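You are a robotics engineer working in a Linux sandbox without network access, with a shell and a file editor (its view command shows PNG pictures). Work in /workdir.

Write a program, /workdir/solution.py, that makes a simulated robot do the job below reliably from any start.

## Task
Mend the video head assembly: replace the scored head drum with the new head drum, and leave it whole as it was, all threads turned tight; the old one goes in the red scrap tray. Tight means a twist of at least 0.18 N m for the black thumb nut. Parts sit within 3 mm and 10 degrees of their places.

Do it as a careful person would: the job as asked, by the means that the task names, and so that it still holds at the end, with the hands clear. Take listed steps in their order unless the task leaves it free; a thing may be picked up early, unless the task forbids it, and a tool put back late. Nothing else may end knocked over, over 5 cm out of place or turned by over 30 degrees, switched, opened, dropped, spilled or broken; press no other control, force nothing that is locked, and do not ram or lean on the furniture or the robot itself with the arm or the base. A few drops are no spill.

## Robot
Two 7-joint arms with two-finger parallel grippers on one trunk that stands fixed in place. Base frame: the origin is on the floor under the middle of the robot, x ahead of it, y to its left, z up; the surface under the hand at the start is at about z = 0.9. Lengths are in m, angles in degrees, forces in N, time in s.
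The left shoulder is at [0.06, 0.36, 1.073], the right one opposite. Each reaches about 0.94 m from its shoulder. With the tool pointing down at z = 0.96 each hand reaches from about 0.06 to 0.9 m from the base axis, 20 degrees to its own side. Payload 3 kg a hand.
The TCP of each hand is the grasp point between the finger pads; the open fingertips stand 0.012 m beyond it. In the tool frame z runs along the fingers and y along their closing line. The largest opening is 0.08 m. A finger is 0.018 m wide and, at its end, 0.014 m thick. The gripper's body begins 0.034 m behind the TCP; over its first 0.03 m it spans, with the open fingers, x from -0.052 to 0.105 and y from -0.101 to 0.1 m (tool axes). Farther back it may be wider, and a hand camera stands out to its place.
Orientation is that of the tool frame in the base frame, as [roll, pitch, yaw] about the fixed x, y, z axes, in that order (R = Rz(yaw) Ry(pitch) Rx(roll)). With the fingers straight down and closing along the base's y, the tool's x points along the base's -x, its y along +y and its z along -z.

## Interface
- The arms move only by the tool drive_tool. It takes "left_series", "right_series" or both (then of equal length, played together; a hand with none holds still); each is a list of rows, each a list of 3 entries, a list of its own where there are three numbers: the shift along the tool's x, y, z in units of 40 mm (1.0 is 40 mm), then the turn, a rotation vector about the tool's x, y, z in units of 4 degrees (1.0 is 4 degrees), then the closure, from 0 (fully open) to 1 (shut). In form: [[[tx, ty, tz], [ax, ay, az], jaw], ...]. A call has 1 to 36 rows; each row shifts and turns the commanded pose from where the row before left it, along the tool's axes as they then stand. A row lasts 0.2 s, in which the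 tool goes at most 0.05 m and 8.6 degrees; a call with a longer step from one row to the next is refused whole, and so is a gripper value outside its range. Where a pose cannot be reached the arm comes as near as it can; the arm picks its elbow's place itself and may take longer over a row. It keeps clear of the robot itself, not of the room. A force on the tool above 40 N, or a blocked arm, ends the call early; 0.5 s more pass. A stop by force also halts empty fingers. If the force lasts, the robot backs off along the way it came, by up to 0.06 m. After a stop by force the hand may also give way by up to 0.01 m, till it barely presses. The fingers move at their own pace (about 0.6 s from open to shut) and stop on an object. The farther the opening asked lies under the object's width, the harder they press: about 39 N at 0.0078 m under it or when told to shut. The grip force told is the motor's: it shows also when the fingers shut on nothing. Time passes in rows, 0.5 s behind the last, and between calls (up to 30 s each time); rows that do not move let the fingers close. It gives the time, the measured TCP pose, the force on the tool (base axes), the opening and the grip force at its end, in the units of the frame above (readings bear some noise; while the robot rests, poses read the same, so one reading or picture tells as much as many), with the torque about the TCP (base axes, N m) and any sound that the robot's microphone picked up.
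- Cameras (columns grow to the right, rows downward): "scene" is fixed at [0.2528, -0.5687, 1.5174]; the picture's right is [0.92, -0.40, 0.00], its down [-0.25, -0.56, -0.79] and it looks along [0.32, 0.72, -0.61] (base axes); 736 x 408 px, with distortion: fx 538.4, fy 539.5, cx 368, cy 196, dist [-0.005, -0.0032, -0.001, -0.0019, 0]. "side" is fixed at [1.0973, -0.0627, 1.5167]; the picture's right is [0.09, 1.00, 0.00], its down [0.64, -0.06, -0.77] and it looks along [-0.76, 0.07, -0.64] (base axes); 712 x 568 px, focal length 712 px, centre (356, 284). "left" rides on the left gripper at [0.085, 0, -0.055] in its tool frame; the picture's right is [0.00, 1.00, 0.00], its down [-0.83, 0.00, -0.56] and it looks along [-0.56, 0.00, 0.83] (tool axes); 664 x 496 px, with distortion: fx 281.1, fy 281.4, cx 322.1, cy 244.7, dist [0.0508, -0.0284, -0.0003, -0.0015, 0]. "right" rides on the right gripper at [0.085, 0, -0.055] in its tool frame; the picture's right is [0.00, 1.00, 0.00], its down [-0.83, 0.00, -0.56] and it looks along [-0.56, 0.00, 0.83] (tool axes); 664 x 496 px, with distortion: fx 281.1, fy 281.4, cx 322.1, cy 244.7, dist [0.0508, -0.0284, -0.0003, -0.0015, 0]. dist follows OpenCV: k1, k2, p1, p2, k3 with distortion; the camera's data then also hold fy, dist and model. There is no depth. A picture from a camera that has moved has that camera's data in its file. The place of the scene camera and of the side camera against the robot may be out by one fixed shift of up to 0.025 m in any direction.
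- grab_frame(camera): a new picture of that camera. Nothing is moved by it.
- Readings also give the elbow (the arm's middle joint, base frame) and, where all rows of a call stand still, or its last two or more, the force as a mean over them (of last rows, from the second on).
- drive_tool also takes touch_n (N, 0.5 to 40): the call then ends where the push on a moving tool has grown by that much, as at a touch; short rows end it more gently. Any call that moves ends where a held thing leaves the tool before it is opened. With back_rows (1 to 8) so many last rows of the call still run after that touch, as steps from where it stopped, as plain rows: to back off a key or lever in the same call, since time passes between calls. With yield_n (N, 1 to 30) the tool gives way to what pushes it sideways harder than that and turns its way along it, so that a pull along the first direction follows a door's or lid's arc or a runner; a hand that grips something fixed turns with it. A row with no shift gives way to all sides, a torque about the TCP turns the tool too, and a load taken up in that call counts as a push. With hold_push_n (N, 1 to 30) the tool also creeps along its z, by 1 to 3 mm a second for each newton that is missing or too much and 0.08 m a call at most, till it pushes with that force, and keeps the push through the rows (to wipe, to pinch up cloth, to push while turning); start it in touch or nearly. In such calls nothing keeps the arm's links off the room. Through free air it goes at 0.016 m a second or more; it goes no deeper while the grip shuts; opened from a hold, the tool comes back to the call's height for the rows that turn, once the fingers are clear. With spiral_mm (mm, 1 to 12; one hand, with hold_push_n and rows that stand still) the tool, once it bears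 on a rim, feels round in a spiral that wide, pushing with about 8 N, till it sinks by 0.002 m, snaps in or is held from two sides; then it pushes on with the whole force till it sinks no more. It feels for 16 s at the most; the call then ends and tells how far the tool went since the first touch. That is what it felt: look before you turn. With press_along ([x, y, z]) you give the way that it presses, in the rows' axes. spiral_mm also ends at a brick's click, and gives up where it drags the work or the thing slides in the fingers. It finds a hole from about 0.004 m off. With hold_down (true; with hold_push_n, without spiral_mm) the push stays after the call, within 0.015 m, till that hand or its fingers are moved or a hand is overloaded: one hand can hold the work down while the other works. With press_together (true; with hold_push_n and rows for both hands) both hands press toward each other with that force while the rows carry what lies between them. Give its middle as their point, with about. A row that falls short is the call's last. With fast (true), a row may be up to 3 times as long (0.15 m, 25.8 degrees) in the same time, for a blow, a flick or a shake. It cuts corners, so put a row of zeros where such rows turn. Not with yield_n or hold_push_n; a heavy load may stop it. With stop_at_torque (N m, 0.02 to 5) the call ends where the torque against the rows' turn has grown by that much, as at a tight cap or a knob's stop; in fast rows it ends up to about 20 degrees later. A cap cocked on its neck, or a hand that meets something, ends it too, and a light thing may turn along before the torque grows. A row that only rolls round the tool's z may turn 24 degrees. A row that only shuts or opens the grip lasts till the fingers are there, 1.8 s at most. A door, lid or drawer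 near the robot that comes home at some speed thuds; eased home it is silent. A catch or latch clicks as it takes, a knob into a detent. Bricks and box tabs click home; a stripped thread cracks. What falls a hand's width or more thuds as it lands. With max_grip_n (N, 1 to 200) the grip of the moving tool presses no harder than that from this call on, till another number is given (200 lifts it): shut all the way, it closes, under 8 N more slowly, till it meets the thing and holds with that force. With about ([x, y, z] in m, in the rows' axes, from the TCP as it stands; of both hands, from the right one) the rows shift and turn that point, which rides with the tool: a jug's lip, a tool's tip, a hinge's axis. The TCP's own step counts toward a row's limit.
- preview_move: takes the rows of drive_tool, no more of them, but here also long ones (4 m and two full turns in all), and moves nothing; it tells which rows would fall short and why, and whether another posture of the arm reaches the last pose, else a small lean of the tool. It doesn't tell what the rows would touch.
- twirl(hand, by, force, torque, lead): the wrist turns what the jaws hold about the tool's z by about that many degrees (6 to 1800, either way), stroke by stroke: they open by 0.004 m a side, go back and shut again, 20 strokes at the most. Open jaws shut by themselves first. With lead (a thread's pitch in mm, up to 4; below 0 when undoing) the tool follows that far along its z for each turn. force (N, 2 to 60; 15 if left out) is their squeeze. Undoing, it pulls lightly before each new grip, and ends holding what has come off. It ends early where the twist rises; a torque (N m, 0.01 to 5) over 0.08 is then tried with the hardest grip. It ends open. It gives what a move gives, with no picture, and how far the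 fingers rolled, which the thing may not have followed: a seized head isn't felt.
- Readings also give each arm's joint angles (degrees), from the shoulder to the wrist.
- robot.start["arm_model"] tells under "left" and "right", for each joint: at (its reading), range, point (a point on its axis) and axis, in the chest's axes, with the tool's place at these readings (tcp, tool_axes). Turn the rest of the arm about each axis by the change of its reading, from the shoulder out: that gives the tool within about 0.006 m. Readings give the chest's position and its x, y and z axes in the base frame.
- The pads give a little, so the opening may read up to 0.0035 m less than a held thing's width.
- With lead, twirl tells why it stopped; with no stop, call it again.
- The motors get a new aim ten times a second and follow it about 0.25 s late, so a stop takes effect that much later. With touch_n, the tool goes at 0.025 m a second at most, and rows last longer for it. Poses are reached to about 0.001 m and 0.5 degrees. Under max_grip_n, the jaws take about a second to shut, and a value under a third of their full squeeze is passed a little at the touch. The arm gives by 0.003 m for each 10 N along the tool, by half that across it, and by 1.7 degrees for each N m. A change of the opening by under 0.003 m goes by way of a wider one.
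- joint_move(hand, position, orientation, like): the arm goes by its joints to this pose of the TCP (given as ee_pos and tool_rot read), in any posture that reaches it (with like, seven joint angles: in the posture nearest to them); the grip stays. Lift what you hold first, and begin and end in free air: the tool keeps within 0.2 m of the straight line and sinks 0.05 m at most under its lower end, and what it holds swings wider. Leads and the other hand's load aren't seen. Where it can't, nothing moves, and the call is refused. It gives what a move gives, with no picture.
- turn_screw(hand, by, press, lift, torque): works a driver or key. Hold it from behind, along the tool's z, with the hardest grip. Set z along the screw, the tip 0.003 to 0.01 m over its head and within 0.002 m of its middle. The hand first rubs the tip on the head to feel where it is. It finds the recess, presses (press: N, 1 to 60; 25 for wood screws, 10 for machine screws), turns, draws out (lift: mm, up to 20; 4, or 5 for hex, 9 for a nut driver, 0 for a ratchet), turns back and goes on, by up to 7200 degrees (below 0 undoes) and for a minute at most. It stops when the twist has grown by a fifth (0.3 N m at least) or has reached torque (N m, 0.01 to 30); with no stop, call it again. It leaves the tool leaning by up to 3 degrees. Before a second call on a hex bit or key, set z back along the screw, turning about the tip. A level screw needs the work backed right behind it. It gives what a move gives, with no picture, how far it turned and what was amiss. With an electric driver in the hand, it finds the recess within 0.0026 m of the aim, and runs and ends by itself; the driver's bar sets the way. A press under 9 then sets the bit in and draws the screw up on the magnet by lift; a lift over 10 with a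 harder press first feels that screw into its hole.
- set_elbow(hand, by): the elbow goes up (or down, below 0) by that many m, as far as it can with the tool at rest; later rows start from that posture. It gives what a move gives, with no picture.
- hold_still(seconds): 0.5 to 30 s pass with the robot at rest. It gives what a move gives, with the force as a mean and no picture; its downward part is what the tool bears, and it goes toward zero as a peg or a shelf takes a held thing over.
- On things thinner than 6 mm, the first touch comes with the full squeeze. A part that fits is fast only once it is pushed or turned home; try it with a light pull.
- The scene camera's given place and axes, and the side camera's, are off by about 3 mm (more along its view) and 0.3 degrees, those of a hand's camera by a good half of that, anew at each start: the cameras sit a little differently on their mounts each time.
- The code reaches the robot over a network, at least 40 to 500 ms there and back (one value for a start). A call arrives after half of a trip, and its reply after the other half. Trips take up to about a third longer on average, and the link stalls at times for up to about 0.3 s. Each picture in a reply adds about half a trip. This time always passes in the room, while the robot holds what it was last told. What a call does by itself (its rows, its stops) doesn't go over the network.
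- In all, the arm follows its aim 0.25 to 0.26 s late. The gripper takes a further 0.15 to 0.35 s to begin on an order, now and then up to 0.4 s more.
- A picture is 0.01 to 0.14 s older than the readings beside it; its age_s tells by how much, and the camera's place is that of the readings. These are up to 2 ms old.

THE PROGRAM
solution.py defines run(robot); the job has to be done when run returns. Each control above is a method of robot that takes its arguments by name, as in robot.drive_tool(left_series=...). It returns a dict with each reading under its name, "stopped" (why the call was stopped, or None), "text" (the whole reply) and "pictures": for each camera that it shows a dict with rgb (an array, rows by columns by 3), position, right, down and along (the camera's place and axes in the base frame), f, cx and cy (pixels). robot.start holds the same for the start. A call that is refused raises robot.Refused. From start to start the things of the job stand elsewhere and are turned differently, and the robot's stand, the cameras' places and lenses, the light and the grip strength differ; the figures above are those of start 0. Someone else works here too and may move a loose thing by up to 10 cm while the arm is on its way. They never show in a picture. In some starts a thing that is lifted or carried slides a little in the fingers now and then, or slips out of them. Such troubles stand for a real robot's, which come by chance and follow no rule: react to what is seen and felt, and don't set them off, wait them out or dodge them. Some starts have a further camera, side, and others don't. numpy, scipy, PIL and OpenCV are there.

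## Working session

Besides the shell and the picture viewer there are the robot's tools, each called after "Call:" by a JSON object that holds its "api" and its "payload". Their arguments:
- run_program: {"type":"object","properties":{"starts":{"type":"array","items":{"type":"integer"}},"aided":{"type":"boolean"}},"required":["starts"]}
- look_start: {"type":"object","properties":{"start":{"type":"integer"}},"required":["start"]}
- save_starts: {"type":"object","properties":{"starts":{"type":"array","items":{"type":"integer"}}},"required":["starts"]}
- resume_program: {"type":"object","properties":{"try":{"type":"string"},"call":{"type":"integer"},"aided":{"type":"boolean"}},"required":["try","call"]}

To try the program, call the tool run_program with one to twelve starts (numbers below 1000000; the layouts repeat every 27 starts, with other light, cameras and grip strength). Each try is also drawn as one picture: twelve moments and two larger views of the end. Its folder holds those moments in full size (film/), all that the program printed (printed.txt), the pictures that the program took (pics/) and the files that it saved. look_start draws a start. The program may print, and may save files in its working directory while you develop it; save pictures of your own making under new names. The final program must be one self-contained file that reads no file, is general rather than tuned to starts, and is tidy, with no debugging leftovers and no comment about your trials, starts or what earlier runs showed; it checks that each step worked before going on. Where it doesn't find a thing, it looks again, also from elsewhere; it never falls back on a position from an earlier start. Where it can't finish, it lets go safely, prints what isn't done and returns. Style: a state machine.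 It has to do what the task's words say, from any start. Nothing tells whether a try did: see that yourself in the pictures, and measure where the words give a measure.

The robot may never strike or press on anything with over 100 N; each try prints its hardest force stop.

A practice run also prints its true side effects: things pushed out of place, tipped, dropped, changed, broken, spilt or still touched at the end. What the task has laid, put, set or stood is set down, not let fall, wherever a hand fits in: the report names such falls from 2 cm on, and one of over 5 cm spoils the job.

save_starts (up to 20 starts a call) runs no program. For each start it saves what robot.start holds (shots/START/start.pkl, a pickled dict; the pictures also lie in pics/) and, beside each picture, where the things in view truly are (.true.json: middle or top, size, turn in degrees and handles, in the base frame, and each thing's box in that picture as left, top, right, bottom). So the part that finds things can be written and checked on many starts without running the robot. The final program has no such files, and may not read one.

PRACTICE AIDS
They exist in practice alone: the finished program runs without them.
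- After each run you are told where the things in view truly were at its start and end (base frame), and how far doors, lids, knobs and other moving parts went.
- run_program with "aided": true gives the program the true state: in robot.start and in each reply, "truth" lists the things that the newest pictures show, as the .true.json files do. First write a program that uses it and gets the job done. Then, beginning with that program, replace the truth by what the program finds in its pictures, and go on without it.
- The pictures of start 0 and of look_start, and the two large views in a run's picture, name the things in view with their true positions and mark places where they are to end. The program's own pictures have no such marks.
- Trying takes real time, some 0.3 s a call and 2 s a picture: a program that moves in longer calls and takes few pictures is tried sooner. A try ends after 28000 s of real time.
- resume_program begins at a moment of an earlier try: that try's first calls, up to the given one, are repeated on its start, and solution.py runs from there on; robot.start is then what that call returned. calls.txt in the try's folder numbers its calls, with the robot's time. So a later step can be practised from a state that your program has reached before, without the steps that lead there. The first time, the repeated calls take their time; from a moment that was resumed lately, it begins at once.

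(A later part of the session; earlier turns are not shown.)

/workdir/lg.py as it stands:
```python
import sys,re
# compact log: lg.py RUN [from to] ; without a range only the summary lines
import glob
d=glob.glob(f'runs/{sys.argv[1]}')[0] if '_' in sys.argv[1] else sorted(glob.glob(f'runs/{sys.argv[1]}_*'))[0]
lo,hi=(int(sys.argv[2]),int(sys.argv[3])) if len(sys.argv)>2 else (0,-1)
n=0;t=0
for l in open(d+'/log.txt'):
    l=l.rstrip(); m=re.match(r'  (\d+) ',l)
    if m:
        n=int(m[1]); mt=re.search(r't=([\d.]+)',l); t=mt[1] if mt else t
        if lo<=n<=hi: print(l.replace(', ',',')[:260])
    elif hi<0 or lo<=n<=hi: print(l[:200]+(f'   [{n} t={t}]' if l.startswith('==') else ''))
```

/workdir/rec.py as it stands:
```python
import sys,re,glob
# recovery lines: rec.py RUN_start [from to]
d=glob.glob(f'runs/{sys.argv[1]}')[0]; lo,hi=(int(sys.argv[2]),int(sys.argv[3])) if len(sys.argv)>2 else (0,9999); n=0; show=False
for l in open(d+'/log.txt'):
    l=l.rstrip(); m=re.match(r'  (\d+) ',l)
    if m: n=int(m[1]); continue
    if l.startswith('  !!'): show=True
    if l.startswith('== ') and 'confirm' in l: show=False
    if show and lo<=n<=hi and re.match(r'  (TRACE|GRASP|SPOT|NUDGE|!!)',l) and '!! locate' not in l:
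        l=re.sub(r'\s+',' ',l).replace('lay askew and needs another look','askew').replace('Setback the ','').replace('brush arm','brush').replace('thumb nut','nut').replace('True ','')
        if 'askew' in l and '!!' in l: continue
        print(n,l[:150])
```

Call:
{"api": "run_program", "payload": {"starts": [56,63,65,66,67,68,69,70,71,72,73,74], "aided": true}}

```text
start 56: the program ran to its end; ended at 816 s after 267 calls; force stops 0; side effects: none; picture: runs/035_start56/film.png
truly, at the start (base frame, m): video head stand middle [0.688, -0.065, 0.946], turned -111.0 degrees; new head drum middle [0.838, 0.062, 0.908], turned -62.0 degrees; brass flywheel disc middle [0.687, -0.068, 0.972], turned -111.0 degrees; black thumb nut middle [0.687, -0.068, 0.985], turned -111.0 degrees; orange brush arm middle [0.698, -0.041, 0.991], turned -111.0 degrees; scored head drum middle [0.687, -0.068, 0.958], turned -111.0 degrees; red scrap tray top [0.72, -0.241, 0.904], turned -83.0 degrees; red scrap tray middle [0.72, -0.241, 0.912], turned -83.0 degrees; lens cloth middle [0.723, -0.422, 0.9]; rechargeable cell middle [0.913, 0.14, 0.93], turned -90.0 degrees; rechargeable cell middle [0.913, 0.19, 0.93], turned -90.0 degrees; rechargeable cell middle [0.913, 0.24, 0.93], turned -90.0 degrees; cell tester test key middle [0.917, 0.04, 0.921], slid to -0.0 (shut 0.0, open 0.002); cell block middle [0.93, 0.19, 0.912], turned -90.0 degrees; rechargeable cell middle [0.947, 0.19, 0.93], turned -90.0 degrees; media drawer middle [0.779, 0.18, 0.775], slid to 0.0 (shut 0.0, open 0.36)
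truly, at the end (base frame, m): video head stand middle [0.689, -0.065, 0.946], turned -111.0 degrees; new head drum middle [0.78, -0.63, 0.908], turned -157.0 degrees; brass flywheel disc middle [0.62, 0.143, 0.906], turned -141.0 degrees; black thumb nut middle [0.604, -0.025, 0.907], turned 37.0 degrees; orange brush arm middle [0.645, 0.074, 0.91], turned -112.0 degrees; scored head drum middle [0.72, -0.238, 0.912], turned -68.0 degrees; red scrap tray top [0.72, -0.241, 0.904], turned -83.0 degrees; lens cloth middle [0.723, -0.422, 0.9]; red scrap tray middle [0.72, -0.241, 0.912], turned -83.0 degrees
truly, parts that move: cell tester test key slides from 0 (shut) to 2 (open) mm: -0 at the start, -0 to -0 on the way, -0 at the end; media drawer slides from 0 (shut) to 360 (open) mm: 0 at the start, 0 to 0 on the way, 0 at the end; tape drawer slides from 0 (shut) to 360 (open) mm: 0 at the start, 0 to 0 on the way, 0 at the end; soldering station temperature knob turns from -120 (shut) to 120 (open) degrees: -120 at the start, -120 to -120 on the way, -120 at the end; soldering station power switch turns from -7 (shut) to 7 (open) degrees: -7 at the start, -7 to -7 on the way, -7 at the end
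Trying again: INJECTED drop of the thumb nut
Trying again: the new drum needs another grasp
Trying again: INJECTED drop of the new drum
Trying again: the new drum lay askew and needs another look
Trying again: the new drum lay askew and needs another look
Trying again: the new drum has moved
Trying again: the right hand does not get to its place
Trying again: the right hand does not get there
Trying again: the right hand does not get to its place
Trying again: the right hand does not get there
Trying again: the right hand does not get there
Trying again: the right hand does not get there
Trying again: the right hand does not get there
Trying again: the right hand does not get there
Trying again: the right hand does not get there
Not done: new drum to the stand, flywheel to the stand, thumb nut to the stand, brush arm to the stand

start 63: the program ran to its end; ended at 791 s after 254 calls; force stops 0; side effects: none; picture: runs/035_start63/film.png
truly, at the start (base frame, m): video head stand middle [0.68, 0.02, 0.946], turned -91.0 degrees; new head drum middle [0.793, 0.178, 0.908], turned -137.0 degrees; brass flywheel disc middle [0.679, 0.017, 0.972], turned -91.0 degrees; black thumb nut middle [0.679, 0.017, 0.985], turned -91.0 degrees; orange brush arm middle [0.68, 0.046, 0.991], turned -91.0 degrees; scored head drum middle [0.679, 0.017, 0.958], turned -91.0 degrees; red scrap tray top [0.74, -0.13, 0.904], turned -170.0 degrees; red scrap tray middle [0.74, -0.13, 0.912], turned -170.0 degrees; lens cloth middle [0.723, -0.372, 0.9]
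truly, at the end (base frame, m): video head stand middle [0.679, 0.02, 0.946], turned -91.0 degrees; new head drum middle [0.679, 0.016, 0.958], turned -92.0 degrees; brass flywheel disc middle [0.679, 0.017, 0.972], turned -13.0 degrees; black thumb nut middle [0.679, 0.017, 0.985], turned 24.0 degrees; orange brush arm middle [0.68, 0.045, 0.991], turned -91.0 degrees; scored head drum middle [0.739, -0.129, 0.912], turned -75.0 degrees; red scrap tray top [0.74, -0.13, 0.904], turned -170.0 degrees; lens cloth middle [0.723, -0.372, 0.9]
truly, parts that move: cell tester test key slides from 0 (shut) to 2 (open) mm: -0 at the start, -0 to -0 on the way, -0 at the end; media drawer slides from 0 (shut) to 360 (open) mm: 0 at the start, 0 to 0 on the way, 0 at the end; parcel scale tare button slides from 0 (shut) to 2 (open) mm: -0 at the start, -0 to -0 on the way, -0 at the end
Trying again: INJECTED drop of the new drum
Trying again: INJECTED drop of the flywheel
The thumb nut bears 0.32 N m.
Done: the new drum is in, the nut is tight and the scored drum lies in the tray.

start 65: the program ran to its end; ended at 1007 s after 339 calls; force stops 0; side effects: none; picture: runs/035_start65/film.png
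truly, at the start (base frame, m): video head stand middle [0.741, 0.029, 0.946], turned -91.0 degrees; new head drum middle [0.65, 0.165, 0.908], turned -130.0 degrees; brass flywheel disc middle [0.741, 0.026, 0.972], turned -91.0 degrees; black thumb nut middle [0.741, 0.026, 0.985], turned -91.0 degrees; orange brush arm middle [0.742, 0.054, 0.991], turned -91.0 degrees; scored head drum middle [0.741, 0.026, 0.958], turned -91.0 degrees; red scrap tray top [0.723, -0.15, 0.904], turned -107.0 degrees; lens cloth middle [0.673, -0.322, 0.9]; red scrap tray middle [0.723, -0.15, 0.912], turned -107.0 degrees; rechargeable cell middle [0.863, 0.24, 0.93], turned -90.0 degrees; cleaning sponge middle [0.88, -0.25, 0.914], turned -90.0 degrees; rechargeable cell middle [0.863, 0.29, 0.93], turned -90.0 degrees; cell tester test key middle [0.867, 0.14, 0.921], slid to -0.0 (shut 0.0, open 0.002); rechargeable cell middle [0.863, 0.34, 0.93], turned -90.0 degrees; polarising filter middle [0.87, -0.13, 0.903], turned 0.0 degrees; tape drawer middle [0.729, -0.35, 0.775], slid to 0.0 (shut 0.0, open 0.36)
truly, at the end (base frame, m): video head stand middle [0.741, 0.029, 0.946], turned -91.0 degrees; new head drum middle [0.741, 0.026, 0.958], turned -91.0 degrees; brass flywheel disc middle [0.741, 0.026, 0.972], turned -101.0 degrees; black thumb nut middle [0.741, 0.026, 0.985], turned -127.0 degrees; orange brush arm middle [0.741, 0.054, 0.991], turned -91.0 degrees; scored head drum middle [0.723, -0.151, 0.912], turned -92.0 degrees; red scrap tray top [0.723, -0.15, 0.904], turned -107.0 degrees; lens cloth middle [0.673, -0.322, 0.9]
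truly, parts that move: cell tester test key slides from 0 (shut) to 2 (open) mm: -0 at the start, -0 to -0 on the way, -0 at the end; tape drawer slides from 0 (shut) to 360 (open) mm: 0 at the start, 0 to 0 on the way, 0 at the end; media drawer slides from 0 (shut) to 360 (open) mm: 0 at the start, 0 to 0 on the way, 0 at the end; parcel scale tare button slides from 0 (shut) to 2 (open) mm: -0 at the start, -0 to -0 on the way, -0 at the end
Trying again: INJECTED drop of the brush arm
Trying again: the new drum has moved
Trying again: the new drum has turned
Trying again: INJECTED drop of the thumb nut
Trying again: the thumb nut lay askew and needs another look
Trying again: the thumb nut lay askew and needs another look
The thumb nut bears 0.27 N m.
Trying again: the brush arm was hemmed in
Trying again: the brush arm was hemmed in
Trying again: the brush arm lay askew and needs another look
Done: the new drum is in, the nut is tight and the scored drum lies in the tray.

start 66: the program ran to its end; ended at 1119 s after 392 calls; force stops 0; side effects: none; picture: runs/035_start66/film.png
truly, at the start (base frame, m): video head stand middle [0.674, 0.109, 0.946], turned -85.0 degrees; new head drum middle [0.687, -0.026, 0.908], turned -23.0 degrees; brass flywheel disc middle [0.674, 0.106, 0.972], turned -85.0 degrees; black thumb nut middle [0.674, 0.106, 0.985], turned -85.0 degrees; orange brush arm middle [0.671, 0.135, 0.991], turned -85.0 degrees; scored head drum middle [0.674, 0.106, 0.958], turned -85.0 degrees; red scrap tray top [0.791, -0.147, 0.904], turned -100.0 degrees; lens cloth middle [0.723, -0.322, 0.9]; red scrap tray middle [0.791, -0.147, 0.912], turned -100.0 degrees; cleaning sponge middle [0.93, -0.25, 0.914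], turned -90.0 degrees; polarising filter middle [0.92, -0.13, 0.903], turned 0.0 degrees
truly, at the end (base frame, m): video head stand middle [0.673, 0.11, 0.946], turned -84.0 degrees; new head drum middle [0.674, 0.106, 0.958], turned -85.0 degrees; brass flywheel disc middle [0.673, 0.107, 0.972], turned -85.0 degrees; black thumb nut middle [0.674, 0.107, 0.985], turned 118.0 degrees; orange brush arm middle [0.671, 0.135, 0.991], turned -85.0 degrees; scored head drum middle [0.79, -0.148, 0.912], turned 117.0 degrees; red scrap tray top [0.791, -0.147, 0.904], turned -100.0 degrees; lens cloth middle [0.723, -0.322, 0.9]
truly, parts that move: cell tester test key slides from 0 (shut) to 2 (open) mm: -0 at the start, -0 to -0 on the way, -0 at the end; media drawer slides from 0 (shut) to 360 (open) mm: 0 at the start, 0 to 0 on the way, 0 at the end; tape drawer slides from 0 (shut) to 360 (open) mm: 0 at the start, 0 to 0 on the way, 0 at the end; parcel scale tare button slides from 0 (shut) to 2 (open) mm: -0 at the start, -0 to -0 on the way, -0 at the end
Trying again: INJECTED drop of the thumb nut
Trying again: the thumb nut lay askew and needs another look
Trying again: the thumb nut lay askew and needs another look
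Trying again: the thumb nut lay askew and needs another look
Trying again: INJECTED drop of the scored drum
Trying again: the scored drum lay askew and needs another look
Trying again: INJECTED drop of the new drum
The thumb nut bears 0.27 N m.
Trying again: INJECTED drop of the brush arm
Trying again: the brush arm lay askew and needs another look
Done: the new drum is in, the nut is tight and the scored drum lies in the tray.

start 67: the program ran to its end; ended at 1155 s after 363 calls; force stops 0; side effects: none; picture: runs/035_start67/film.png
truly, at the start (base frame, m): video head stand middle [0.59, 0.081, 0.946], turned -81.0 degrees; new head drum middle [0.713, 0.225, 0.908], turned -96.0 degrees; brass flywheel disc middle [0.591, 0.078, 0.972], turned -81.0 degrees; black thumb nut middle [0.591, 0.078, 0.985], turned -81.0 degrees; orange brush arm middle [0.587, 0.106, 0.991], turned -81.0 degrees; scored head drum middle [0.591, 0.078, 0.958], turned -81.0 degrees; red scrap tray top [0.654, -0.107, 0.904], turned -26.0 degrees; red scrap tray middle [0.654, -0.107, 0.912], turned -26.0 degrees; lens cloth middle [0.623, -0.322, 0.9]; cleaning sponge middle [0.83, -0.25, 0.914], turned -90.0 degrees; polarising filter middle [0.82, -0.13, 0.903], turned 0.0 degrees; lens cap middle [0.85, -0.02, 0.984], turned 0.0 degrees; camera lens middle [0.85, -0.02, 0.937], turned 0.0 degrees; tape drawer middle [0.679, -0.35, 0.775], slid to 0.0 (shut 0.0, open 0.36); circuit board middle [0.86, -0.43, 0.908], turned -90.0 degrees; parcel scale tare button middle [0.964, -0.275, 0.919], slid to -0.0 (shut 0.0, open 0.002)
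truly, at the end (base frame, m): video head stand middle [0.59, 0.081, 0.946], turned -81.0 degrees; new head drum middle [0.591, 0.077, 0.958], turned -80.0 degrees; brass flywheel disc middle [0.591, 0.078, 0.972], turned -76.0 degrees; black thumb nut middle [0.591, 0.078, 0.985], turned 122.0 degrees; orange brush arm middle [0.586, 0.106, 0.991], turned -82.0 degrees; scored head drum middle [0.654, -0.108, 0.912], turned -38.0 degrees; red scrap tray top [0.654, -0.107, 0.904], turned -26.0 degrees; lens cloth middle [0.623, -0.322, 0.9]; tape drawer middle [0.679, -0.35, 0.775], slid to 0.0 (shut 0.0, open 0.36); camera battery middle [0.82, 0.43, 0.936], turned -90.0 degrees; rechargeable cell middle [0.813, 0.34, 0.93], turned -90.0 degrees
truly, parts that move: tape drawer slides from 0 (shut) to 360 (open) mm: 0 at the start, 0 to 0 on the way, 0 at the end; parcel scale tare button slides from 0 (shut) to 2 (open) mm: -0 at the start, -0 to -0 on the way, -0 at the end; cell tester test key slides from 0 (shut) to 2 (open) mm: -0 at the start, -0 to -0 on the way, -0 at the end; label printer power switch turns from -7 (shut) to 7 (open) degrees: -7 at the start, -7 to -7 on the way, -7 at the end; media drawer slides from 0 (shut) to 360 (open) mm: 0 at the start, 0 to 0 on the way, 0 at the end
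Trying again: INJECTED drop of the thumb nut
Trying again: INJECTED drop of the scored drum
Trying again: the scored drum lay askew and needs another look
Trying again: the new drum has turned
Trying again: INJECTED drop of the new drum
Trying again: the new drum lay askew and needs another look
Trying again: the thumb nut needs another approach
The thumb nut bears 0.26 N m.
Trying again: INJECTED drop of the brush arm
Trying again: the brush arm does not come to rest there
Trying again: the brush arm lay askew and needs another look
Done: the new drum is in, the nut is tight and the scored drum lies in the tray.

start 68: the program ran to its end; ended at 1079 s after 362 calls; force stops 0; side effects: none; picture: runs/035_start68/film.png
truly, at the start (base frame, m): video head stand middle [0.734, -0.098, 0.946], turned -87.0 degrees; new head drum middle [0.785, 0.076, 0.908], turned -122.0 degrees; brass flywheel disc middle [0.734, -0.101, 0.972], turned -87.0 degrees; black thumb nut middle [0.734, -0.101, 0.985], turned -87.0 degrees; orange brush arm middle [0.732, -0.072, 0.991], turned -87.0 degrees; scored head drum middle [0.734, -0.101, 0.958], turned -87.0 degrees; red scrap tray top [0.758, -0.259, 0.904], turned -83.0 degrees; red scrap tray middle [0.758, -0.259, 0.912], turned -83.0 degrees; rechargeable cell middle [0.913, 0.19, 0.93], turned -90.0 degrees; rechargeable cell middle [0.913, 0.14, 0.93], turned -90.0 degrees; rechargeable cell middle [0.913, 0.24, 0.93], turned -90.0 degrees; lens cloth middle [0.723, -0.422, 0.9]; cell block middle [0.93, 0.19, 0.912], turned -90.0 degrees; rechargeable cell middle [0.947, 0.19, 0.93], turned -90.0 degrees; cell tester test key middle [0.917, 0.04, 0.921], slid to -0.0 (shut 0.0, open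 0.002); media drawer middle [0.779, 0.18, 0.775], slid to 0.0 (shut 0.0, open 0.36)
truly, at the end (base frame, m): video head stand middle [0.733, -0.098, 0.946], turned -86.0 degrees; new head drum middle [0.733, -0.101, 0.958], turned -85.0 degrees; brass flywheel disc middle [0.733, -0.101, 0.972], turned -97.0 degrees; black thumb nut middle [0.733, -0.101, 0.985], turned 111.0 degrees; orange brush arm middle [0.731, -0.072, 0.991], turned -87.0 degrees; scored head drum middle [0.76, -0.261, 0.912], turned -70.0 degrees; red scrap tray top [0.758, -0.262, 0.904], turned -81.0 degrees; lens cloth middle [0.723, -0.422, 0.9]; red scrap tray middle [0.758, -0.262, 0.912], turned -81.0 degrees
truly, parts that move: cell tester test key slides from 0 (shut) to 2 (open) mm: -0 at the start, -0 to -0 on the way, -0 at the end; media drawer slides from 0 (shut) to 360 (open) mm: 0 at the start, 0 to 0 on the way, 0 at the end; tape drawer slides from 0 (shut) to 360 (open) mm: 0 at the start, 0 to 0 on the way, 0 at the end; parcel scale tare button slides from 0 (shut) to 2 (open) mm: -0 at the start, -0 to -0 on the way, -0 at the end
Trying again: INJECTED drop of the brush arm
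Trying again: the brush arm lay askew and needs another look
Trying again: the fingers did not close on the brush arm
Trying again: the brush arm lay askew and needs another look
Trying again: INJECTED drop of the thumb nut
Trying again: the thumb nut lay askew and needs another look
Trying again: the thumb nut lay askew and needs another look
Trying again: the thumb nut lay askew and needs another look
Trying again: the new drum needs another grasp
The thumb nut bears 0.28 N m.
Done: the new drum is in, the nut is tight and the scored drum lies in the tray.

start 69: the program ran to its end; ended at 1068 s after 376 calls; force stops 0; side effects: none; picture: runs/035_start69/film.png
truly, at the start (base frame, m): video head stand middle [0.754, 0.045, 0.946], turned -78.0 degrees; new head drum middle [0.782, 0.201, 0.908], turned 120.0 degrees; brass flywheel disc middle [0.754, 0.042, 0.972], turned -78.0 degrees; black thumb nut middle [0.754, 0.042, 0.985], turned -78.0 degrees; orange brush arm middle [0.749, 0.07, 0.991], turned -78.0 degrees; scored head drum middle [0.754, 0.042, 0.958], turned -78.0 degrees; red scrap tray top [0.742, -0.122, 0.904], turned -58.0 degrees; red scrap tray middle [0.742, -0.122, 0.912], turned -58.0 degrees; lens cloth middle [0.723, -0.322, 0.9]; polarising filter middle [0.92, -0.13, 0.903], turned 0.0 degrees; lens cap middle [0.95, -0.02, 0.984], turned 0.0 degrees; cleaning sponge middle [0.93, -0.25, 0.914], turned -90.0 degrees; rechargeable cell middle [0.913, 0.29, 0.93], turned -90.0 degrees; rechargeable cell middle [0.913, 0.24, 0.93], turned -90.0 degrees
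truly, at the end (base frame, m): video head stand middle [0.753, 0.045, 0.946], turned -78.0 degrees; new head drum middle [0.754, 0.042, 0.958], turned -79.0 degrees; brass flywheel disc middle [0.755, 0.042, 0.972], turned -42.0 degrees; black thumb nut middle [0.754, 0.042, 0.985], turned -79.0 degrees; orange brush arm middle [0.748, 0.07, 0.991], turned -79.0 degrees; scored head drum middle [0.742, -0.123, 0.912], turned -68.0 degrees; red scrap tray top [0.742, -0.122, 0.904], turned -58.0 degrees; lens cloth middle [0.723, -0.322, 0.9]
truly, parts that move: cell tester test key slides from 0 (shut) to 2 (open) mm: -0 at the start, -0 to -0 on the way, -0 at the end; media drawer slides from 0 (shut) to 360 (open) mm: 0 at the start, 0 to 0 on the way, 0 at the end; tape drawer slides from 0 (shut) to 360 (open) mm: 0 at the start, 0 to 0 on the way, 0 at the end; parcel scale tare button slides from 0 (shut) to 2 (open) mm: -0 at the start, -0 to -0 on the way, -0 at the end
Trying again: INJECTED drop of the brush arm
Trying again: INJECTED drop of the thumb nut
Trying again: the thumb nut lay askew and needs another look
Trying again: the thumb nut lay askew and needs another look
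Trying again: the scored drum needs another grasp
Trying again: INJECTED drop of the new drum
Trying again: the new drum lay askew and needs another look
Trying again: INJECTED drop of the flywheel
The thumb nut bears 0.32 N m.
Trying again: the brush arm needs another grasp
Done: the new drum is in, the nut is tight and the scored drum lies in the tray.

start 70: the program ran to its end; ended at 1229 s after 411 calls; force stops 0; side effects: none; picture: runs/035_start70/film.png
truly, at the start (base frame, m): video head stand middle [0.591, 0.023, 0.946], turned -103.0 degrees; new head drum middle [0.741, -0.006, 0.908], turned -169.0 degrees; brass flywheel disc middle [0.59, 0.02, 0.972], turned -103.0 degrees; black thumb nut middle [0.59, 0.02, 0.985], turned -103.0 degrees; orange brush arm middle [0.597, 0.048, 0.991], turned -103.0 degrees; scored head drum middle [0.59, 0.02, 0.958], turned -103.0 degrees; red scrap tray top [0.695, -0.135, 0.904], turned -98.0 degrees; lens cloth middle [0.623, -0.322, 0.9]; red scrap tray middle [0.695, -0.135, 0.912], turned -98.0 degrees; cleaning sponge middle [0.83, -0.25, 0.914], turned -90.0 degrees; rechargeable cell middle [0.813, 0.24, 0.93], turned -90.0 degrees; rechargeable cell middle [0.813, 0.29, 0.93], turned -90.0 degrees; rechargeable cell middle [0.813, 0.34, 0.93], turned -90.0 degrees; rechargeable cell middle [0.847, 0.29, 0.93], turned -90.0 degrees; polarising filter middle [0.82, -0.13, 0.903], turned 0.0 degrees; cell tester test key middle [0.817, 0.14, 0.921], slid to -0.0 (shut 0.0, open 0.002)
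truly, at the end (base frame, m): video head stand middle [0.59, 0.022, 0.946], turned -104.0 degrees; new head drum middle [0.589, 0.019, 0.958], turned -104.0 degrees; brass flywheel disc middle [0.589, 0.019, 0.972], turned 178.0 degrees; black thumb nut middle [0.589, 0.019, 0.985], turned 115.0 degrees; orange brush arm middle [0.596, 0.047, 0.991], turned -104.0 degrees; scored head drum middle [0.695, -0.135, 0.912], turned 122.0 degrees; red scrap tray top [0.695, -0.135, 0.904], turned -98.0 degrees; lens cloth middle [0.623, -0.322, 0.9]; tape drawer middle [0.679, -0.35, 0.775], slid to 0.0 (shut 0.0, open 0.36); camera battery middle [0.82, 0.5, 0.936], turned -90.0 degrees; camera battery middle [0.82, 0.43, 0.936], turned -90.0 degrees; rechargeable cell middle [0.813, 0.34, 0.93], turned -90.0 degrees
truly, parts that move: cell tester test key slides from 0 (shut) to 2 (open) mm: -0 at the start, -0 to -0 on the way, -0 at the end; media drawer slides from 0 (shut) to 360 (open) mm: 0 at the start, 0 to 0 on the way, 0 at the end; tape drawer slides from 0 (shut) to 360 (open) mm: 0 at the start, 0 to 0 on the way, 0 at the end; label printer print key slides from 0 (shut) to 2 (open) mm: -0 at the start, -0 to -0 on the way, -0 at the end; parcel scale tare button slides from 0 (shut) to 2 (open) mm: -0 at the start, -0 to -0 on the way, -0 at the end
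Trying again: INJECTED drop of the thumb nut
Trying again: the scored drum slipped out of the fingers
Trying again: the scored drum slipped out of the fingers
Trying again: INJECTED drop of the scored drum
Trying again: INJECTED drop of the new drum
Trying again: the new drum lay askew and needs another look
Trying again: the flywheel slipped out of the fingers
Trying again: the flywheel slipped out of the fingers
Trying again: the thumb nut needs another approach
The thumb nut bears 0.27 N m.
Trying again: INJECTED drop of the brush arm
Trying again: the brush arm lay askew and needs another look
Trying again: the brush arm lay askew and needs another look
Done: the new drum is in, the nut is tight and the scored drum lies in the tray.

start 71: the program ran to its end; ended at 1641 s after 542 calls; force stops 0; side effects: none; picture: runs/035_start71/film.png
truly, at the start (base frame, m): video head stand middle [0.75, -0.036, 0.946], turned -102.0 degrees; new head drum middle [0.723, 0.133, 0.908], turned 171.0 degrees; brass flywheel disc middle [0.749, -0.039, 0.972], turned -102.0 degrees; black thumb nut middle [0.749, -0.039, 0.985], turned -102.0 degrees; orange brush arm middle [0.755, -0.011, 0.991], turned -102.0 degrees; scored head drum middle [0.749, -0.039, 0.958], turned -102.0 degrees; red scrap tray top [0.658, -0.213, 0.904], turned -99.0 degrees; red scrap tray middle [0.658, -0.213, 0.912], turned -99.0 degrees; lens cloth middle [0.673, -0.372, 0.9]; rechargeable cell middle [0.863, 0.24, 0.93], turned -90.0 degrees; rechargeable cell middle [0.863, 0.29, 0.93], turned -90.0 degrees; rechargeable cell middle [0.863, 0.19, 0.93], turned -90.0 degrees; camera battery middle [0.87, 0.38, 0.936], turned -90.0 degrees; rechargeable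 cell middle [0.897, 0.24, 0.93], turned -90.0 degrees; rechargeable cell middle [0.897, 0.29, 0.93], turned -90.0 degrees; cell block middle [0.88, 0.24, 0.912], turned -90.0 degrees
truly, at the end (base frame, m): video head stand middle [0.75, -0.036, 0.946], turned -102.0 degrees; new head drum middle [0.75, -0.039, 0.958], turned -102.0 degrees; brass flywheel disc middle [0.75, -0.039, 0.972], turned -113.0 degrees; black thumb nut middle [0.749, -0.039, 0.985], turned 144.0 degrees; orange brush arm middle [0.806, 0.419, 0.91], turned 94.0 degrees; scored head drum middle [0.658, -0.212, 0.912], turned 5.0 degrees; red scrap tray top [0.658, -0.213, 0.904], turned -99.0 degrees; lens cloth middle [0.673, -0.372, 0.9]; red scrap tray middle [0.658, -0.213, 0.912], turned -99.0 degrees; tape drawer middle [0.729, -0.4, 0.775], slid to 0.0 (shut 0.0, open 0.36)
truly, parts that move: cell tester test key slides from 0 (shut) to 2 (open) mm: -0 at the start, -0 to -0 on the way, -0 at the end; media drawer slides from 0 (shut) to 360 (open) mm: 0 at the start, 0 to 0 on the way, 0 at the end; parcel scale tare button slides from 0 (shut) to 2 (open) mm: -0 at the start, -0 to -0 on the way, -0 at the end; tape drawer slides from 0 (shut) to 360 (open) mm: 0 at the start, 0 to 0 on the way, 0 at the end
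Trying again: INJECTED drop of the brush arm
Trying again: INJECTED drop of the thumb nut
Trying again: the thumb nut lay askew and needs another look
Trying again: INJECTED drop of the scored drum
Trying again: the new drum needs another grasp
Trying again: INJECTED drop of the new drum
Trying again: the right hand met something on its way down
Trying again: the right hand met something on its way down
Trying again: the left hand met something on its way down
Trying again: the left hand met something on its way down
Trying again: the left hand met something on its way down
Trying again: the right hand met something on its way down
Trying again: the right hand met something on its way down
Trying again: the right hand met something on its way down
Trying again: the right hand met something on its way down
Trying again: the new drum needs another grasp
Trying again: the thumb nut has moved
The thumb nut bears 0.26 N m.
Trying again: the brush arm was hemmed in
Trying again: the brush arm was hemmed in
Trying again: the left hand met something on its way down
Trying again: the brush arm was hemmed in
Trying again: the brush arm was hemmed in
Trying again: the left hand met something on its way down
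Trying again: the brush arm was hemmed in
Trying again: the brush arm was hemmed in
Trying again: the left hand met something on its way down
Trying again: the brush arm was hemmed in
Trying again: the brush arm was hemmed in
Trying again: the left hand met something on its way down
Trying again: the brush arm was hemmed in
Trying again: the brush arm was hemmed in
Not done: brush arm to the stand

start 72: the program ran to its end; ended at 519 s after 108 calls; force stops 0; side effects: vd nut on the floor; picture: runs/035_start72/film.png
truly, at the start (base frame, m): video head stand middle [0.647, -0.02, 0.946], turned -74.0 degrees; new head drum middle [0.79, 0.127, 0.908], turned -15.0 degrees; brass flywheel disc middle [0.648, -0.023, 0.972], turned -74.0 degrees; black thumb nut middle [0.648, -0.023, 0.985], turned -74.0 degrees; orange brush arm middle [0.64, 0.004, 0.991], turned -74.0 degrees; scored head drum middle [0.648, -0.023, 0.958], turned -74.0 degrees; red scrap tray top [0.788, -0.043, 0.904], turned -175.0 degrees; lens cloth middle [0.673, -0.372, 0.9]; cleaning sponge middle [0.88, -0.3, 0.914], turned -90.0 degrees; lens cap middle [0.9, -0.07, 0.984], turned 0.0 degrees; polarising filter middle [0.87, -0.18, 0.903], turned 0.0 degrees; red scrap tray middle [0.788, -0.043, 0.912], turned -175.0 degrees; camera lens middle [0.9, -0.07, 0.937], turned 0.0 degrees; rechargeable cell middle [0.863, 0.24, 0.93], turned -90.0 degrees; rechargeable cell middle [0.863, 0.29, 0.93], turned -90.0 degrees; rechargeable cell middle [0.863, 0.19, 0.93], turned -90.0 degrees
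truly, at the end (base frame, m): video head stand middle [0.647, -0.02, 0.946], turned -74.0 degrees; new head drum middle [0.79, 0.127, 0.908], turned -15.0 degrees; brass flywheel disc middle [0.648, -0.023, 0.972], turned -74.0 degrees; black thumb nut middle [0.316, -0.234, 0.007], turned 49.0 degrees; orange brush arm middle [0.607, 0.122, 0.91], turned -75.0 degrees; scored head drum middle [0.648, -0.023, 0.958], turned -74.0 degrees; red scrap tray top [0.788, -0.043, 0.904], turned -175.0 degrees; lens cloth middle [0.673, -0.372, 0.9]; tape drawer middle [0.729, -0.4, 0.775], slid to 0.0 (shut 0.0, open 0.36)
truly, parts that move: cell tester test key slides from 0 (shut) to 2 (open) mm: -0 at the start, -0 to -0 on the way, -0 at the end; media drawer slides from 0 (shut) to 360 (open) mm: 0 at the start, 0 to 0 on the way, 0 at the end; parcel scale tare button slides from 0 (shut) to 2 (open) mm: -0 at the start, -0 to -0 on the way, -0 at the end; tape drawer slides from 0 (shut) to 360 (open) mm: 0 at the start, 0 to 0 on the way, 0 at the end; soldering station temperature knob turns from -120 (shut) to 120 (open) degrees: -120 at the start, -120 to -120 on the way, -120 at the end; soldering station power switch turns from -7 (shut) to 7 (open) degrees: -7 at the start, -7 to -7 on the way, -7 at the end; label printer power switch turns from -7 (shut) to 7 (open) degrees: -7 at the start, -7 to -7 on the way, -7 at the end
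Trying again: INJECTED drop of the thumb nut
Stopping: the thumb nut is not to be found
Not done: thumb nut to the bench, flywheel to the bench, scored drum to the tray, new drum to the stand, flywheel to the stand, thumb nut to the stand, brush arm to the stand

start 73: the program ran to its end; ended at 1085 s after 356 calls; force stops 0; side effects: none; picture: runs/035_start73/film.png
truly, at the start (base frame, m): video head stand middle [0.653, -0.065, 0.946], turned -71.0 degrees; new head drum middle [0.72, 0.171, 0.908], turned 103.0 degrees; brass flywheel disc middle [0.654, -0.068, 0.972], turned -71.0 degrees; black thumb nut middle [0.654, -0.068, 0.985], turned -71.0 degrees; orange brush arm middle [0.645, -0.041, 0.991], turned -71.0 degrees; scored head drum middle [0.654, -0.068, 0.958], turned -71.0 degrees; red scrap tray top [0.758, -0.246, 0.904], turned -95.0 degrees; lens cloth middle [0.673, -0.422, 0.9]; red scrap tray middle [0.758, -0.246, 0.912], turned -95.0 degrees; rechargeable cell middle [0.863, 0.24, 0.93], turned -90.0 degrees; rechargeable cell middle [0.863, 0.19, 0.93], turned -90.0 degrees; rechargeable cell middle [0.863, 0.14, 0.93], turned -90.0 degrees; camera battery middle [0.87, 0.33, 0.936], turned -90.0 degrees; rechargeable cell middle [0.897, 0.24, 0.93], turned -90.0 degrees; rechargeable cell middle [0.897, 0.19, 0.93], turned -90.0 degrees; cell block middle [0.88, 0.19, 0.912], turned -90.0 degrees
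truly, at the end (base frame, m): video head stand middle [0.653, -0.065, 0.946], turned -71.0 degrees; new head drum middle [0.654, -0.068, 0.958], turned -72.0 degrees; brass flywheel disc middle [0.654, -0.068, 0.972], turned -84.0 degrees; black thumb nut middle [0.653, -0.068, 0.985], turned 77.0 degrees; orange brush arm middle [0.644, -0.041, 0.991], turned -72.0 degrees; scored head drum middle [0.759, -0.247, 0.912], turned 118.0 degrees; red scrap tray top [0.758, -0.246, 0.904], turned -95.0 degrees; lens cloth middle [0.673, -0.422, 0.9]; tape drawer middle [0.729, -0.45, 0.775], slid to 0.0 (shut 0.0, open 0.36); red scrap tray middle [0.758, -0.246, 0.912], turned -95.0 degrees
truly, parts that move: cell tester test key slides from 0 (shut) to 2 (open) mm: -0 at the start, -0 to -0 on the way, -0 at the end; media drawer slides from 0 (shut) to 360 (open) mm: 0 at the start, 0 to 0 on the way, 0 at the end; tape drawer slides from 0 (shut) to 360 (open) mm: 0 at the start, 0 to 0 on the way, 0 at the end; parcel scale tare button slides from 0 (shut) to 2 (open) mm: -0 at the start, -0 to -0 on the way, -0 at the end
Trying again: the scored drum slipped out of the fingers
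Trying again: INJECTED drop of the scored drum
Trying again: the scored drum lay askew and needs another look
Trying again: INJECTED drop of the new drum
The thumb nut bears 0.28 N m.
Trying again: INJECTED drop of the brush arm
Trying again: the brush arm does not come to rest there
Trying again: the brush arm does not come to rest there
Trying again: the brush arm does not come to rest there
Trying again: the brush arm does not come to rest there
Trying again: the brush arm does not come to rest there
Trying again: the brush arm lay askew and needs another look
Done: the new drum is in, the nut is tight and the scored drum lies in the tray.

start 74: the program ran to its end; ended at 1038 s after 349 calls; force stops 0; side effects: none; picture: runs/035_start74/film.png
truly, at the start (base frame, m): video head stand middle [0.671, 0.015, 0.946], turned -89.0 degrees; new head drum middle [0.715, 0.178, 0.908], turned -91.0 degrees; brass flywheel disc middle [0.671, 0.012, 0.972], turned -89.0 degrees; black thumb nut middle [0.671, 0.012, 0.985], turned -89.0 degrees; orange brush arm middle [0.67, 0.041, 0.991], turned -89.0 degrees; scored head drum middle [0.671, 0.012, 0.958], turned -89.0 degrees; red scrap tray top [0.753, -0.135, 0.904], turned -69.0 degrees; lens cloth middle [0.723, -0.322, 0.9]; red scrap tray middle [0.753, -0.135, 0.912], turned -69.0 degrees; cleaning sponge middle [0.93, -0.25, 0.914], turned -90.0 degrees
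truly, at the end (base frame, m): video head stand middle [0.67, 0.015, 0.946], turned -89.0 degrees; new head drum middle [0.67, 0.011, 0.958], turned -89.0 degrees; brass flywheel disc middle [0.671, 0.012, 0.972], turned -61.0 degrees; black thumb nut middle [0.67, 0.012, 0.985], turned 125.0 degrees; orange brush arm middle [0.669, 0.04, 0.991], turned -89.0 degrees; scored head drum middle [0.752, -0.136, 0.912], turned -44.0 degrees; red scrap tray top [0.753, -0.135, 0.904], turned -69.0 degrees; lens cloth middle [0.723, -0.322, 0.9]
truly, parts that move: cell tester test key slides from 0 (shut) to 2 (open) mm: -0 at the start, -0 to -0 on the way, -0 at the end; media drawer slides from 0 (shut) to 360 (open) mm: 0 at the start, 0 to 0 on the way, 0 at the end; parcel scale tare button slides from 0 (shut) to 2 (open) mm: -0 at the start, -0 to -0 on the way, -0 at the end
Trying again: INJECTED drop of the brush arm
Trying again: the brush arm lay askew and needs another look
Trying again: the brush arm lay askew and needs another look
Trying again: the brush arm lay askew and needs another look
Trying again: INJECTED drop of the thumb nut
Trying again: the new drum has turned
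Trying again: INJECTED drop of the new drum
Trying again: the new drum lay askew and needs another look
Trying again: INJECTED drop of the flywheel
The thumb nut bears 0.37 N m.
Done: the new drum is in, the nut is tight and the scored drum lies in the tray.
```

```bash
cd /workdir; python3 rec.py 035_start56 | tail -32 | cut -c1-130; python3 lg.py 035_start56 226 250 | cut -c1-250
```

```text
123  GRASP left [701. 48.5 915.5] yaw=-112 tilt=0 cost=1.24
135  !! install: Setback INJECTED drop of the new drum
150  TRACE new drum bench askew=err=[0.1 0.6 0. ] yaw=-73.7 lean=180.0/180 at=[-149.7 4.2 8. ]
150  GRASP right [743.3 69.6 915.7] yaw=30 tilt=15 cost=4.65
161  SPOT right [ 615.3 -203.2 933. ] yaw=135 tilt=-65 cost=4.50
174  TRACE False new drum lost askew=err=[ -5.6 -5.5 -19. ] yaw=-174.0 lean=0.0/90 at=[152.4 -20.7 8. ]
181  TRACE False new drum lost askew=err=[ -5.6 -5.5 -19. ] yaw=-174.0 lean=0.0/90 at=[152.6 -20.6 8. ]
193  TRACE False new drum lost askew=err=[ -5.6 -5.5 -19. ] yaw=-174.0 lean=0.0/90 at=[151.7 -20.1 8. ]
205  TRACE new drum bench askew=err=[ 1.2 0.1 -0.4] yaw=180.0 lean=89.7/90 at=[145.1 -16.2 26.6]
205  GRASP right [ 621.2 -196.9 926.6] yaw=146 tilt=20 cost=1.01
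211  SPOT right [ 684. -624.3 917.8] yaw=86 tilt=-51 cost=1.67
224  TRACE new drum bench askew=False err=[0.6 0.1 0. ] yaw=-0.6 lean=0.0/0 at=[521.9 196. 8. ]
224  GRASP right [ 683.6 -624.9 915.5] yaw=-5 tilt=0 cost=0.22
227  !! pick_up: new drum has moved
227  GRASP right [ 780.4 -630. 915.5] yaw=-7 tilt=0 cost=0.01
237  !! pick_up: right hand does not get to its place
237  GRASP right [ 779.9 -629.7 915.5] yaw=-7 tilt=0 cost=0.00
240  !! pick_up: right hand does not get there
240  GRASP right [ 779.9 -629.7 915.5] yaw=13 tilt=0 cost=0.04
250  !! pick_up: right hand does not get to its place
250  GRASP right [ 779.9 -629.7 915.5] yaw=23 tilt=0 cost=0.03
253  !! pick_up: right hand does not get there
253  GRASP right [ 779.9 -629.7 915.5] yaw=53 tilt=0 cost=0.08
256  !! pick_up: right hand does not get there
256  GRASP right [ 779.9 -629.7 915.5] yaw=73 tilt=0 cost=0.11
259  !! pick_up: right hand does not get there
259  GRASP right [ 779.9 -629.7 915.5] yaw=-27 tilt=0 cost=0.11
261  !! pick_up: right hand does not get there
261  GRASP right [ 779.9 -629.7 915.5] yaw=-107 tilt=0 cost=0.33
263  !! pick_up: right hand does not get there
263  GRASP right [ 779.9 -629.7 915.5] yaw=163 tilt=0 cost=0.56
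265  !! pick_up: right hand does not get there
  226 t=765.4 drive right=17 p=[0.6827,-0.6245,0.9606] r=[179.8,-0.3,175.5] F=[-0.3,0.2,0.0] w=0.072
  227 look right
  !! locate: Setback the new drum has moved
  !! pick_up: Setback the new drum has moved
== pick_up new drum   [227 t=765.4]
  GRASP right [ 780.4 -630.   915.5] yaw=-7 tilt=0 cost=0.01
  228 t=768.8 drive right=7 p=[0.7711,-0.6283,0.9607] r=[180.0,0.2,172.9] F=[0.3,1.3,0.5] w=0.072 right hand out of reach,approached as far as the arm can: row 7 (row 7: joint 1 at its end (1 is at the shoulder); short by 0.01 m and 0.0 degrees)
  229 t=769.8 drive right=1 p=[0.7709,-0.6286,0.961] r=[-179.9,0.2,172.9] F=[-0.3,-0.4,0.2] w=0.072 right hand out of reach,approached as far as the arm can: row 1 (row 1: joint 1 at its end (1 is at the shoulder); short by 0.01 m and 0.0 degrees)
  230 look right
  LOC new drum 1.00/155 err=[-0.   0.4  0. ] yaw=0.1 lean=0.0/0
  231 t=771.5 drive right=1 p=[0.7708,-0.6285,0.9599] r=[-179.9,0.2,172.9] F=[0.2,0.8,-0.1] w=0.072 right hand out of reach,approached as far as the arm can: row 1 (row 1: joint 1 at its end (1 is at the shoulder); short by 0.014 m and 0.0 degrees)
  232 t=773.0 drive right=10 touch=5 p=[0.7729,-0.627,0.9517] r=[-179.9,0.2,173.4] F=[0.5,0.3,0.4] w=0.072 right hand out of reach,approached as far as the arm can: row 3 (row 3: joint 1 at its end (1 is at the shoulder); short by 0.005 m and 0.0 deg
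  233 look right
  LOC new drum 1.00/155 err=[-0.1  0.3  0. ] yaw=0.3 lean=0.0/0
  234 t=774.7 drive right=3 p=[0.7743,-0.6268,0.9446] r=[-179.9,0.2,173.4] F=[-0.6,-0.2,0.5] w=0.072 right hand out of reach,approached as far as the arm can: row 1 (row 1: joint 1 at its end (1 is at the shoulder); short by 0.005 m and 0.0 degrees)
  235 t=775.8 drive right=2 p=[0.7754,-0.6267,0.9395] r=[-179.9,0.2,173.4] F=[0.3,0.1,-0.9] w=0.072 right hand out of reach,approached as far as the arm can: row 1 (row 1: joint 1 at its end (1 is at the shoulder); short by 0.009 m and 0.0 degrees)
  236 t=776.8 drive right=2 p=[0.7756,-0.6262,0.9353] r=[-179.9,0.2,173.4] F=[0.0,-0.5,0.0] w=0.072 right hand out of reach,approached as far as the arm can: row 1 (row 1: joint 1 at its end (1 is at the shoulder); short by 0.008 m and 0.0 degrees)
  237 t=777.9 drive right=2 p=[0.776,-0.627,0.9317] r=[-179.9,0.2,173.4] F=[-0.2,0.0,0.3] w=0.072 right hand out of reach,approached as far as the arm can: row 1 (row 1: joint 1 at its end (1 is at the shoulder); short by 0.008 m and 0.0 degrees)
  !! pick_up: Setback the right hand does not get to its place
== pick_up new drum   [237 t=777.9]
  GRASP right [ 779.9 -629.7  915.5] yaw=-7 tilt=0 cost=0.00
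  238 t=779.2 drive right=1 p=[0.7755,-0.626,0.9424] r=[-179.9,0.2,173.3] F=[-1.0,-1.0,-0.5] w=0.072 right hand out of reach,approached as far as the arm can: row 1 (row 1: joint 1 at its end (1 is at the shoulder); short by 0.018 m and 0.0 degrees)
  239 t=780.2 drive right=1 p=[0.7756,-0.6255,0.9435] r=[-179.9,0.2,173.4] F=[0.1,-0.1,0.5] w=0.072 right hand out of reach,approached as far as the arm can: row 1 (row 1: joint 1 at its end (1 is at the shoulder); short by 0.018 m and 0.0 degrees)
  240 t=781.3 drive right=1 p=[0.776,-0.6257,0.9443] r=[-179.9,0.2,173.4] F=[-0.3,0.6,0.6] w=0.072 right hand out of reach,approached as far as the arm can: row 1 (row 1: joint 1 at its end (1 is at the shoulder); short by 0.017 m and 0.0 degrees)
  !! pick_up: Setback the right hand does not get there
== pick_up new drum   [240 t=781.3]
  GRASP right [ 779.9 -629.7  915.5] yaw=13 tilt=0 cost=0.04
  241 t=782.5 drive right=1 p=[0.7754,-0.624,0.9555] r=[-179.9,0.2,173.4] F=[0.9,-0.1,-0.9] w=0.072 right hand out of reach,approached as far as the arm can: row 1 (row 1: joint 1 at its end (1 is at the shoulder); short by 0.005 m and 0.0 degrees)
  242 t=783.6 drive right=3 p=[0.7765,-0.6243,0.9569] r=[-179.7,0.6,175.4] F=[0.6,-0.6,0.0] w=0.072 right hand out of reach,approached as far as the arm can: row 1 (row 1: joint 1 at its end (1 is at the shoulder); short by 0.005 m and 5.0 degrees)
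  243 t=784.6 drive right=3 p=[0.7766,-0.6242,0.9569] r=[-179.9,0.2,176.9] F=[-0.2,-0.3,0.2] w=0.072 right hand out of reach,approached as far as the arm can: row 1 (row 1: joint 1 at its end (1 is at the shoulder); short by 0.002 m and 4.0 degrees)
  244 look right
  LOC new drum 1.00/155 err=[-0.1  0.3  0. ] yaw=0.2 lean=0.0/0
  245 t=786.4 drive right=3 p=[0.7771,-0.6235,0.9559] r=[-179.8,0.5,179.9] F=[0.1,0.9,0.1] w=0.072 right hand out of reach,approached as far as the arm can: row 1 (row 1: joint 1 at its end (1 is at the shoulder); short by 0.003 m and 2.0 degrees)
  246 t=787.6 drive right=9 touch=5 p=[0.7776,-0.6223,0.9502] r=[179.9,0.6,-178.2] F=[0.4,-0.8,0.9] w=0.072 right hand out of reach,approached as far as the arm can: row 2 (row 2: joint 1 at its end (1 is at the shoulder); short by 0.003 m and 1.0 de
  247 t=788.7 drive right=3 p=[0.7786,-0.6232,0.9419] r=[179.9,0.7,-174.9] F=[0.3,0.3,0.4] w=0.072 right hand out of reach,approached as far as the arm can: row 1 (row 1: joint 1 at its end (1 is at the shoulder); short by 0.003 m and 1.0 degrees)
  248 t=789.7 drive right=2 p=[0.779,-0.6225,0.9346] r=[-179.7,0.4,-172.9] F=[1.3,0.4,-1.0] w=0.072 right hand out of reach,approached as far as the arm can: row 1 (row 1: joint 1 at its end (1 is at the shoulder); short by 0.008 m and 2.0 degrees)
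  249 t=790.8 drive right=2 p=[0.7783,-0.6232,0.9328] r=[-179.7,0.4,-172.0] F=[-0.2,-0.8,-0.6] w=0.072 right hand out of reach,approached as far as the arm can: row 1 (row 1: joint 1 at its end (1 is at the shoulder); short by 0.008 m and 2.0 degrees
  250 t=791.8 drive right=2 p=[0.7783,-0.6234,0.9304] r=[-179.7,0.4,-171.2] F=[-1.0,-0.1,-0.1] w=0.072 right hand out of reach,approached as far as the arm can: row 1 (row 1: joint 1 at its end (1 is at the shoulder); short by 0.007 m and 2.0 degrees
  !! pick_up: Setback the right hand does not get to its place
== pick_up new drum   [250 t=791.8]
  GRASP right [ 779.9 -629.7  915.5] yaw=23 tilt=0 cost=0.03
```

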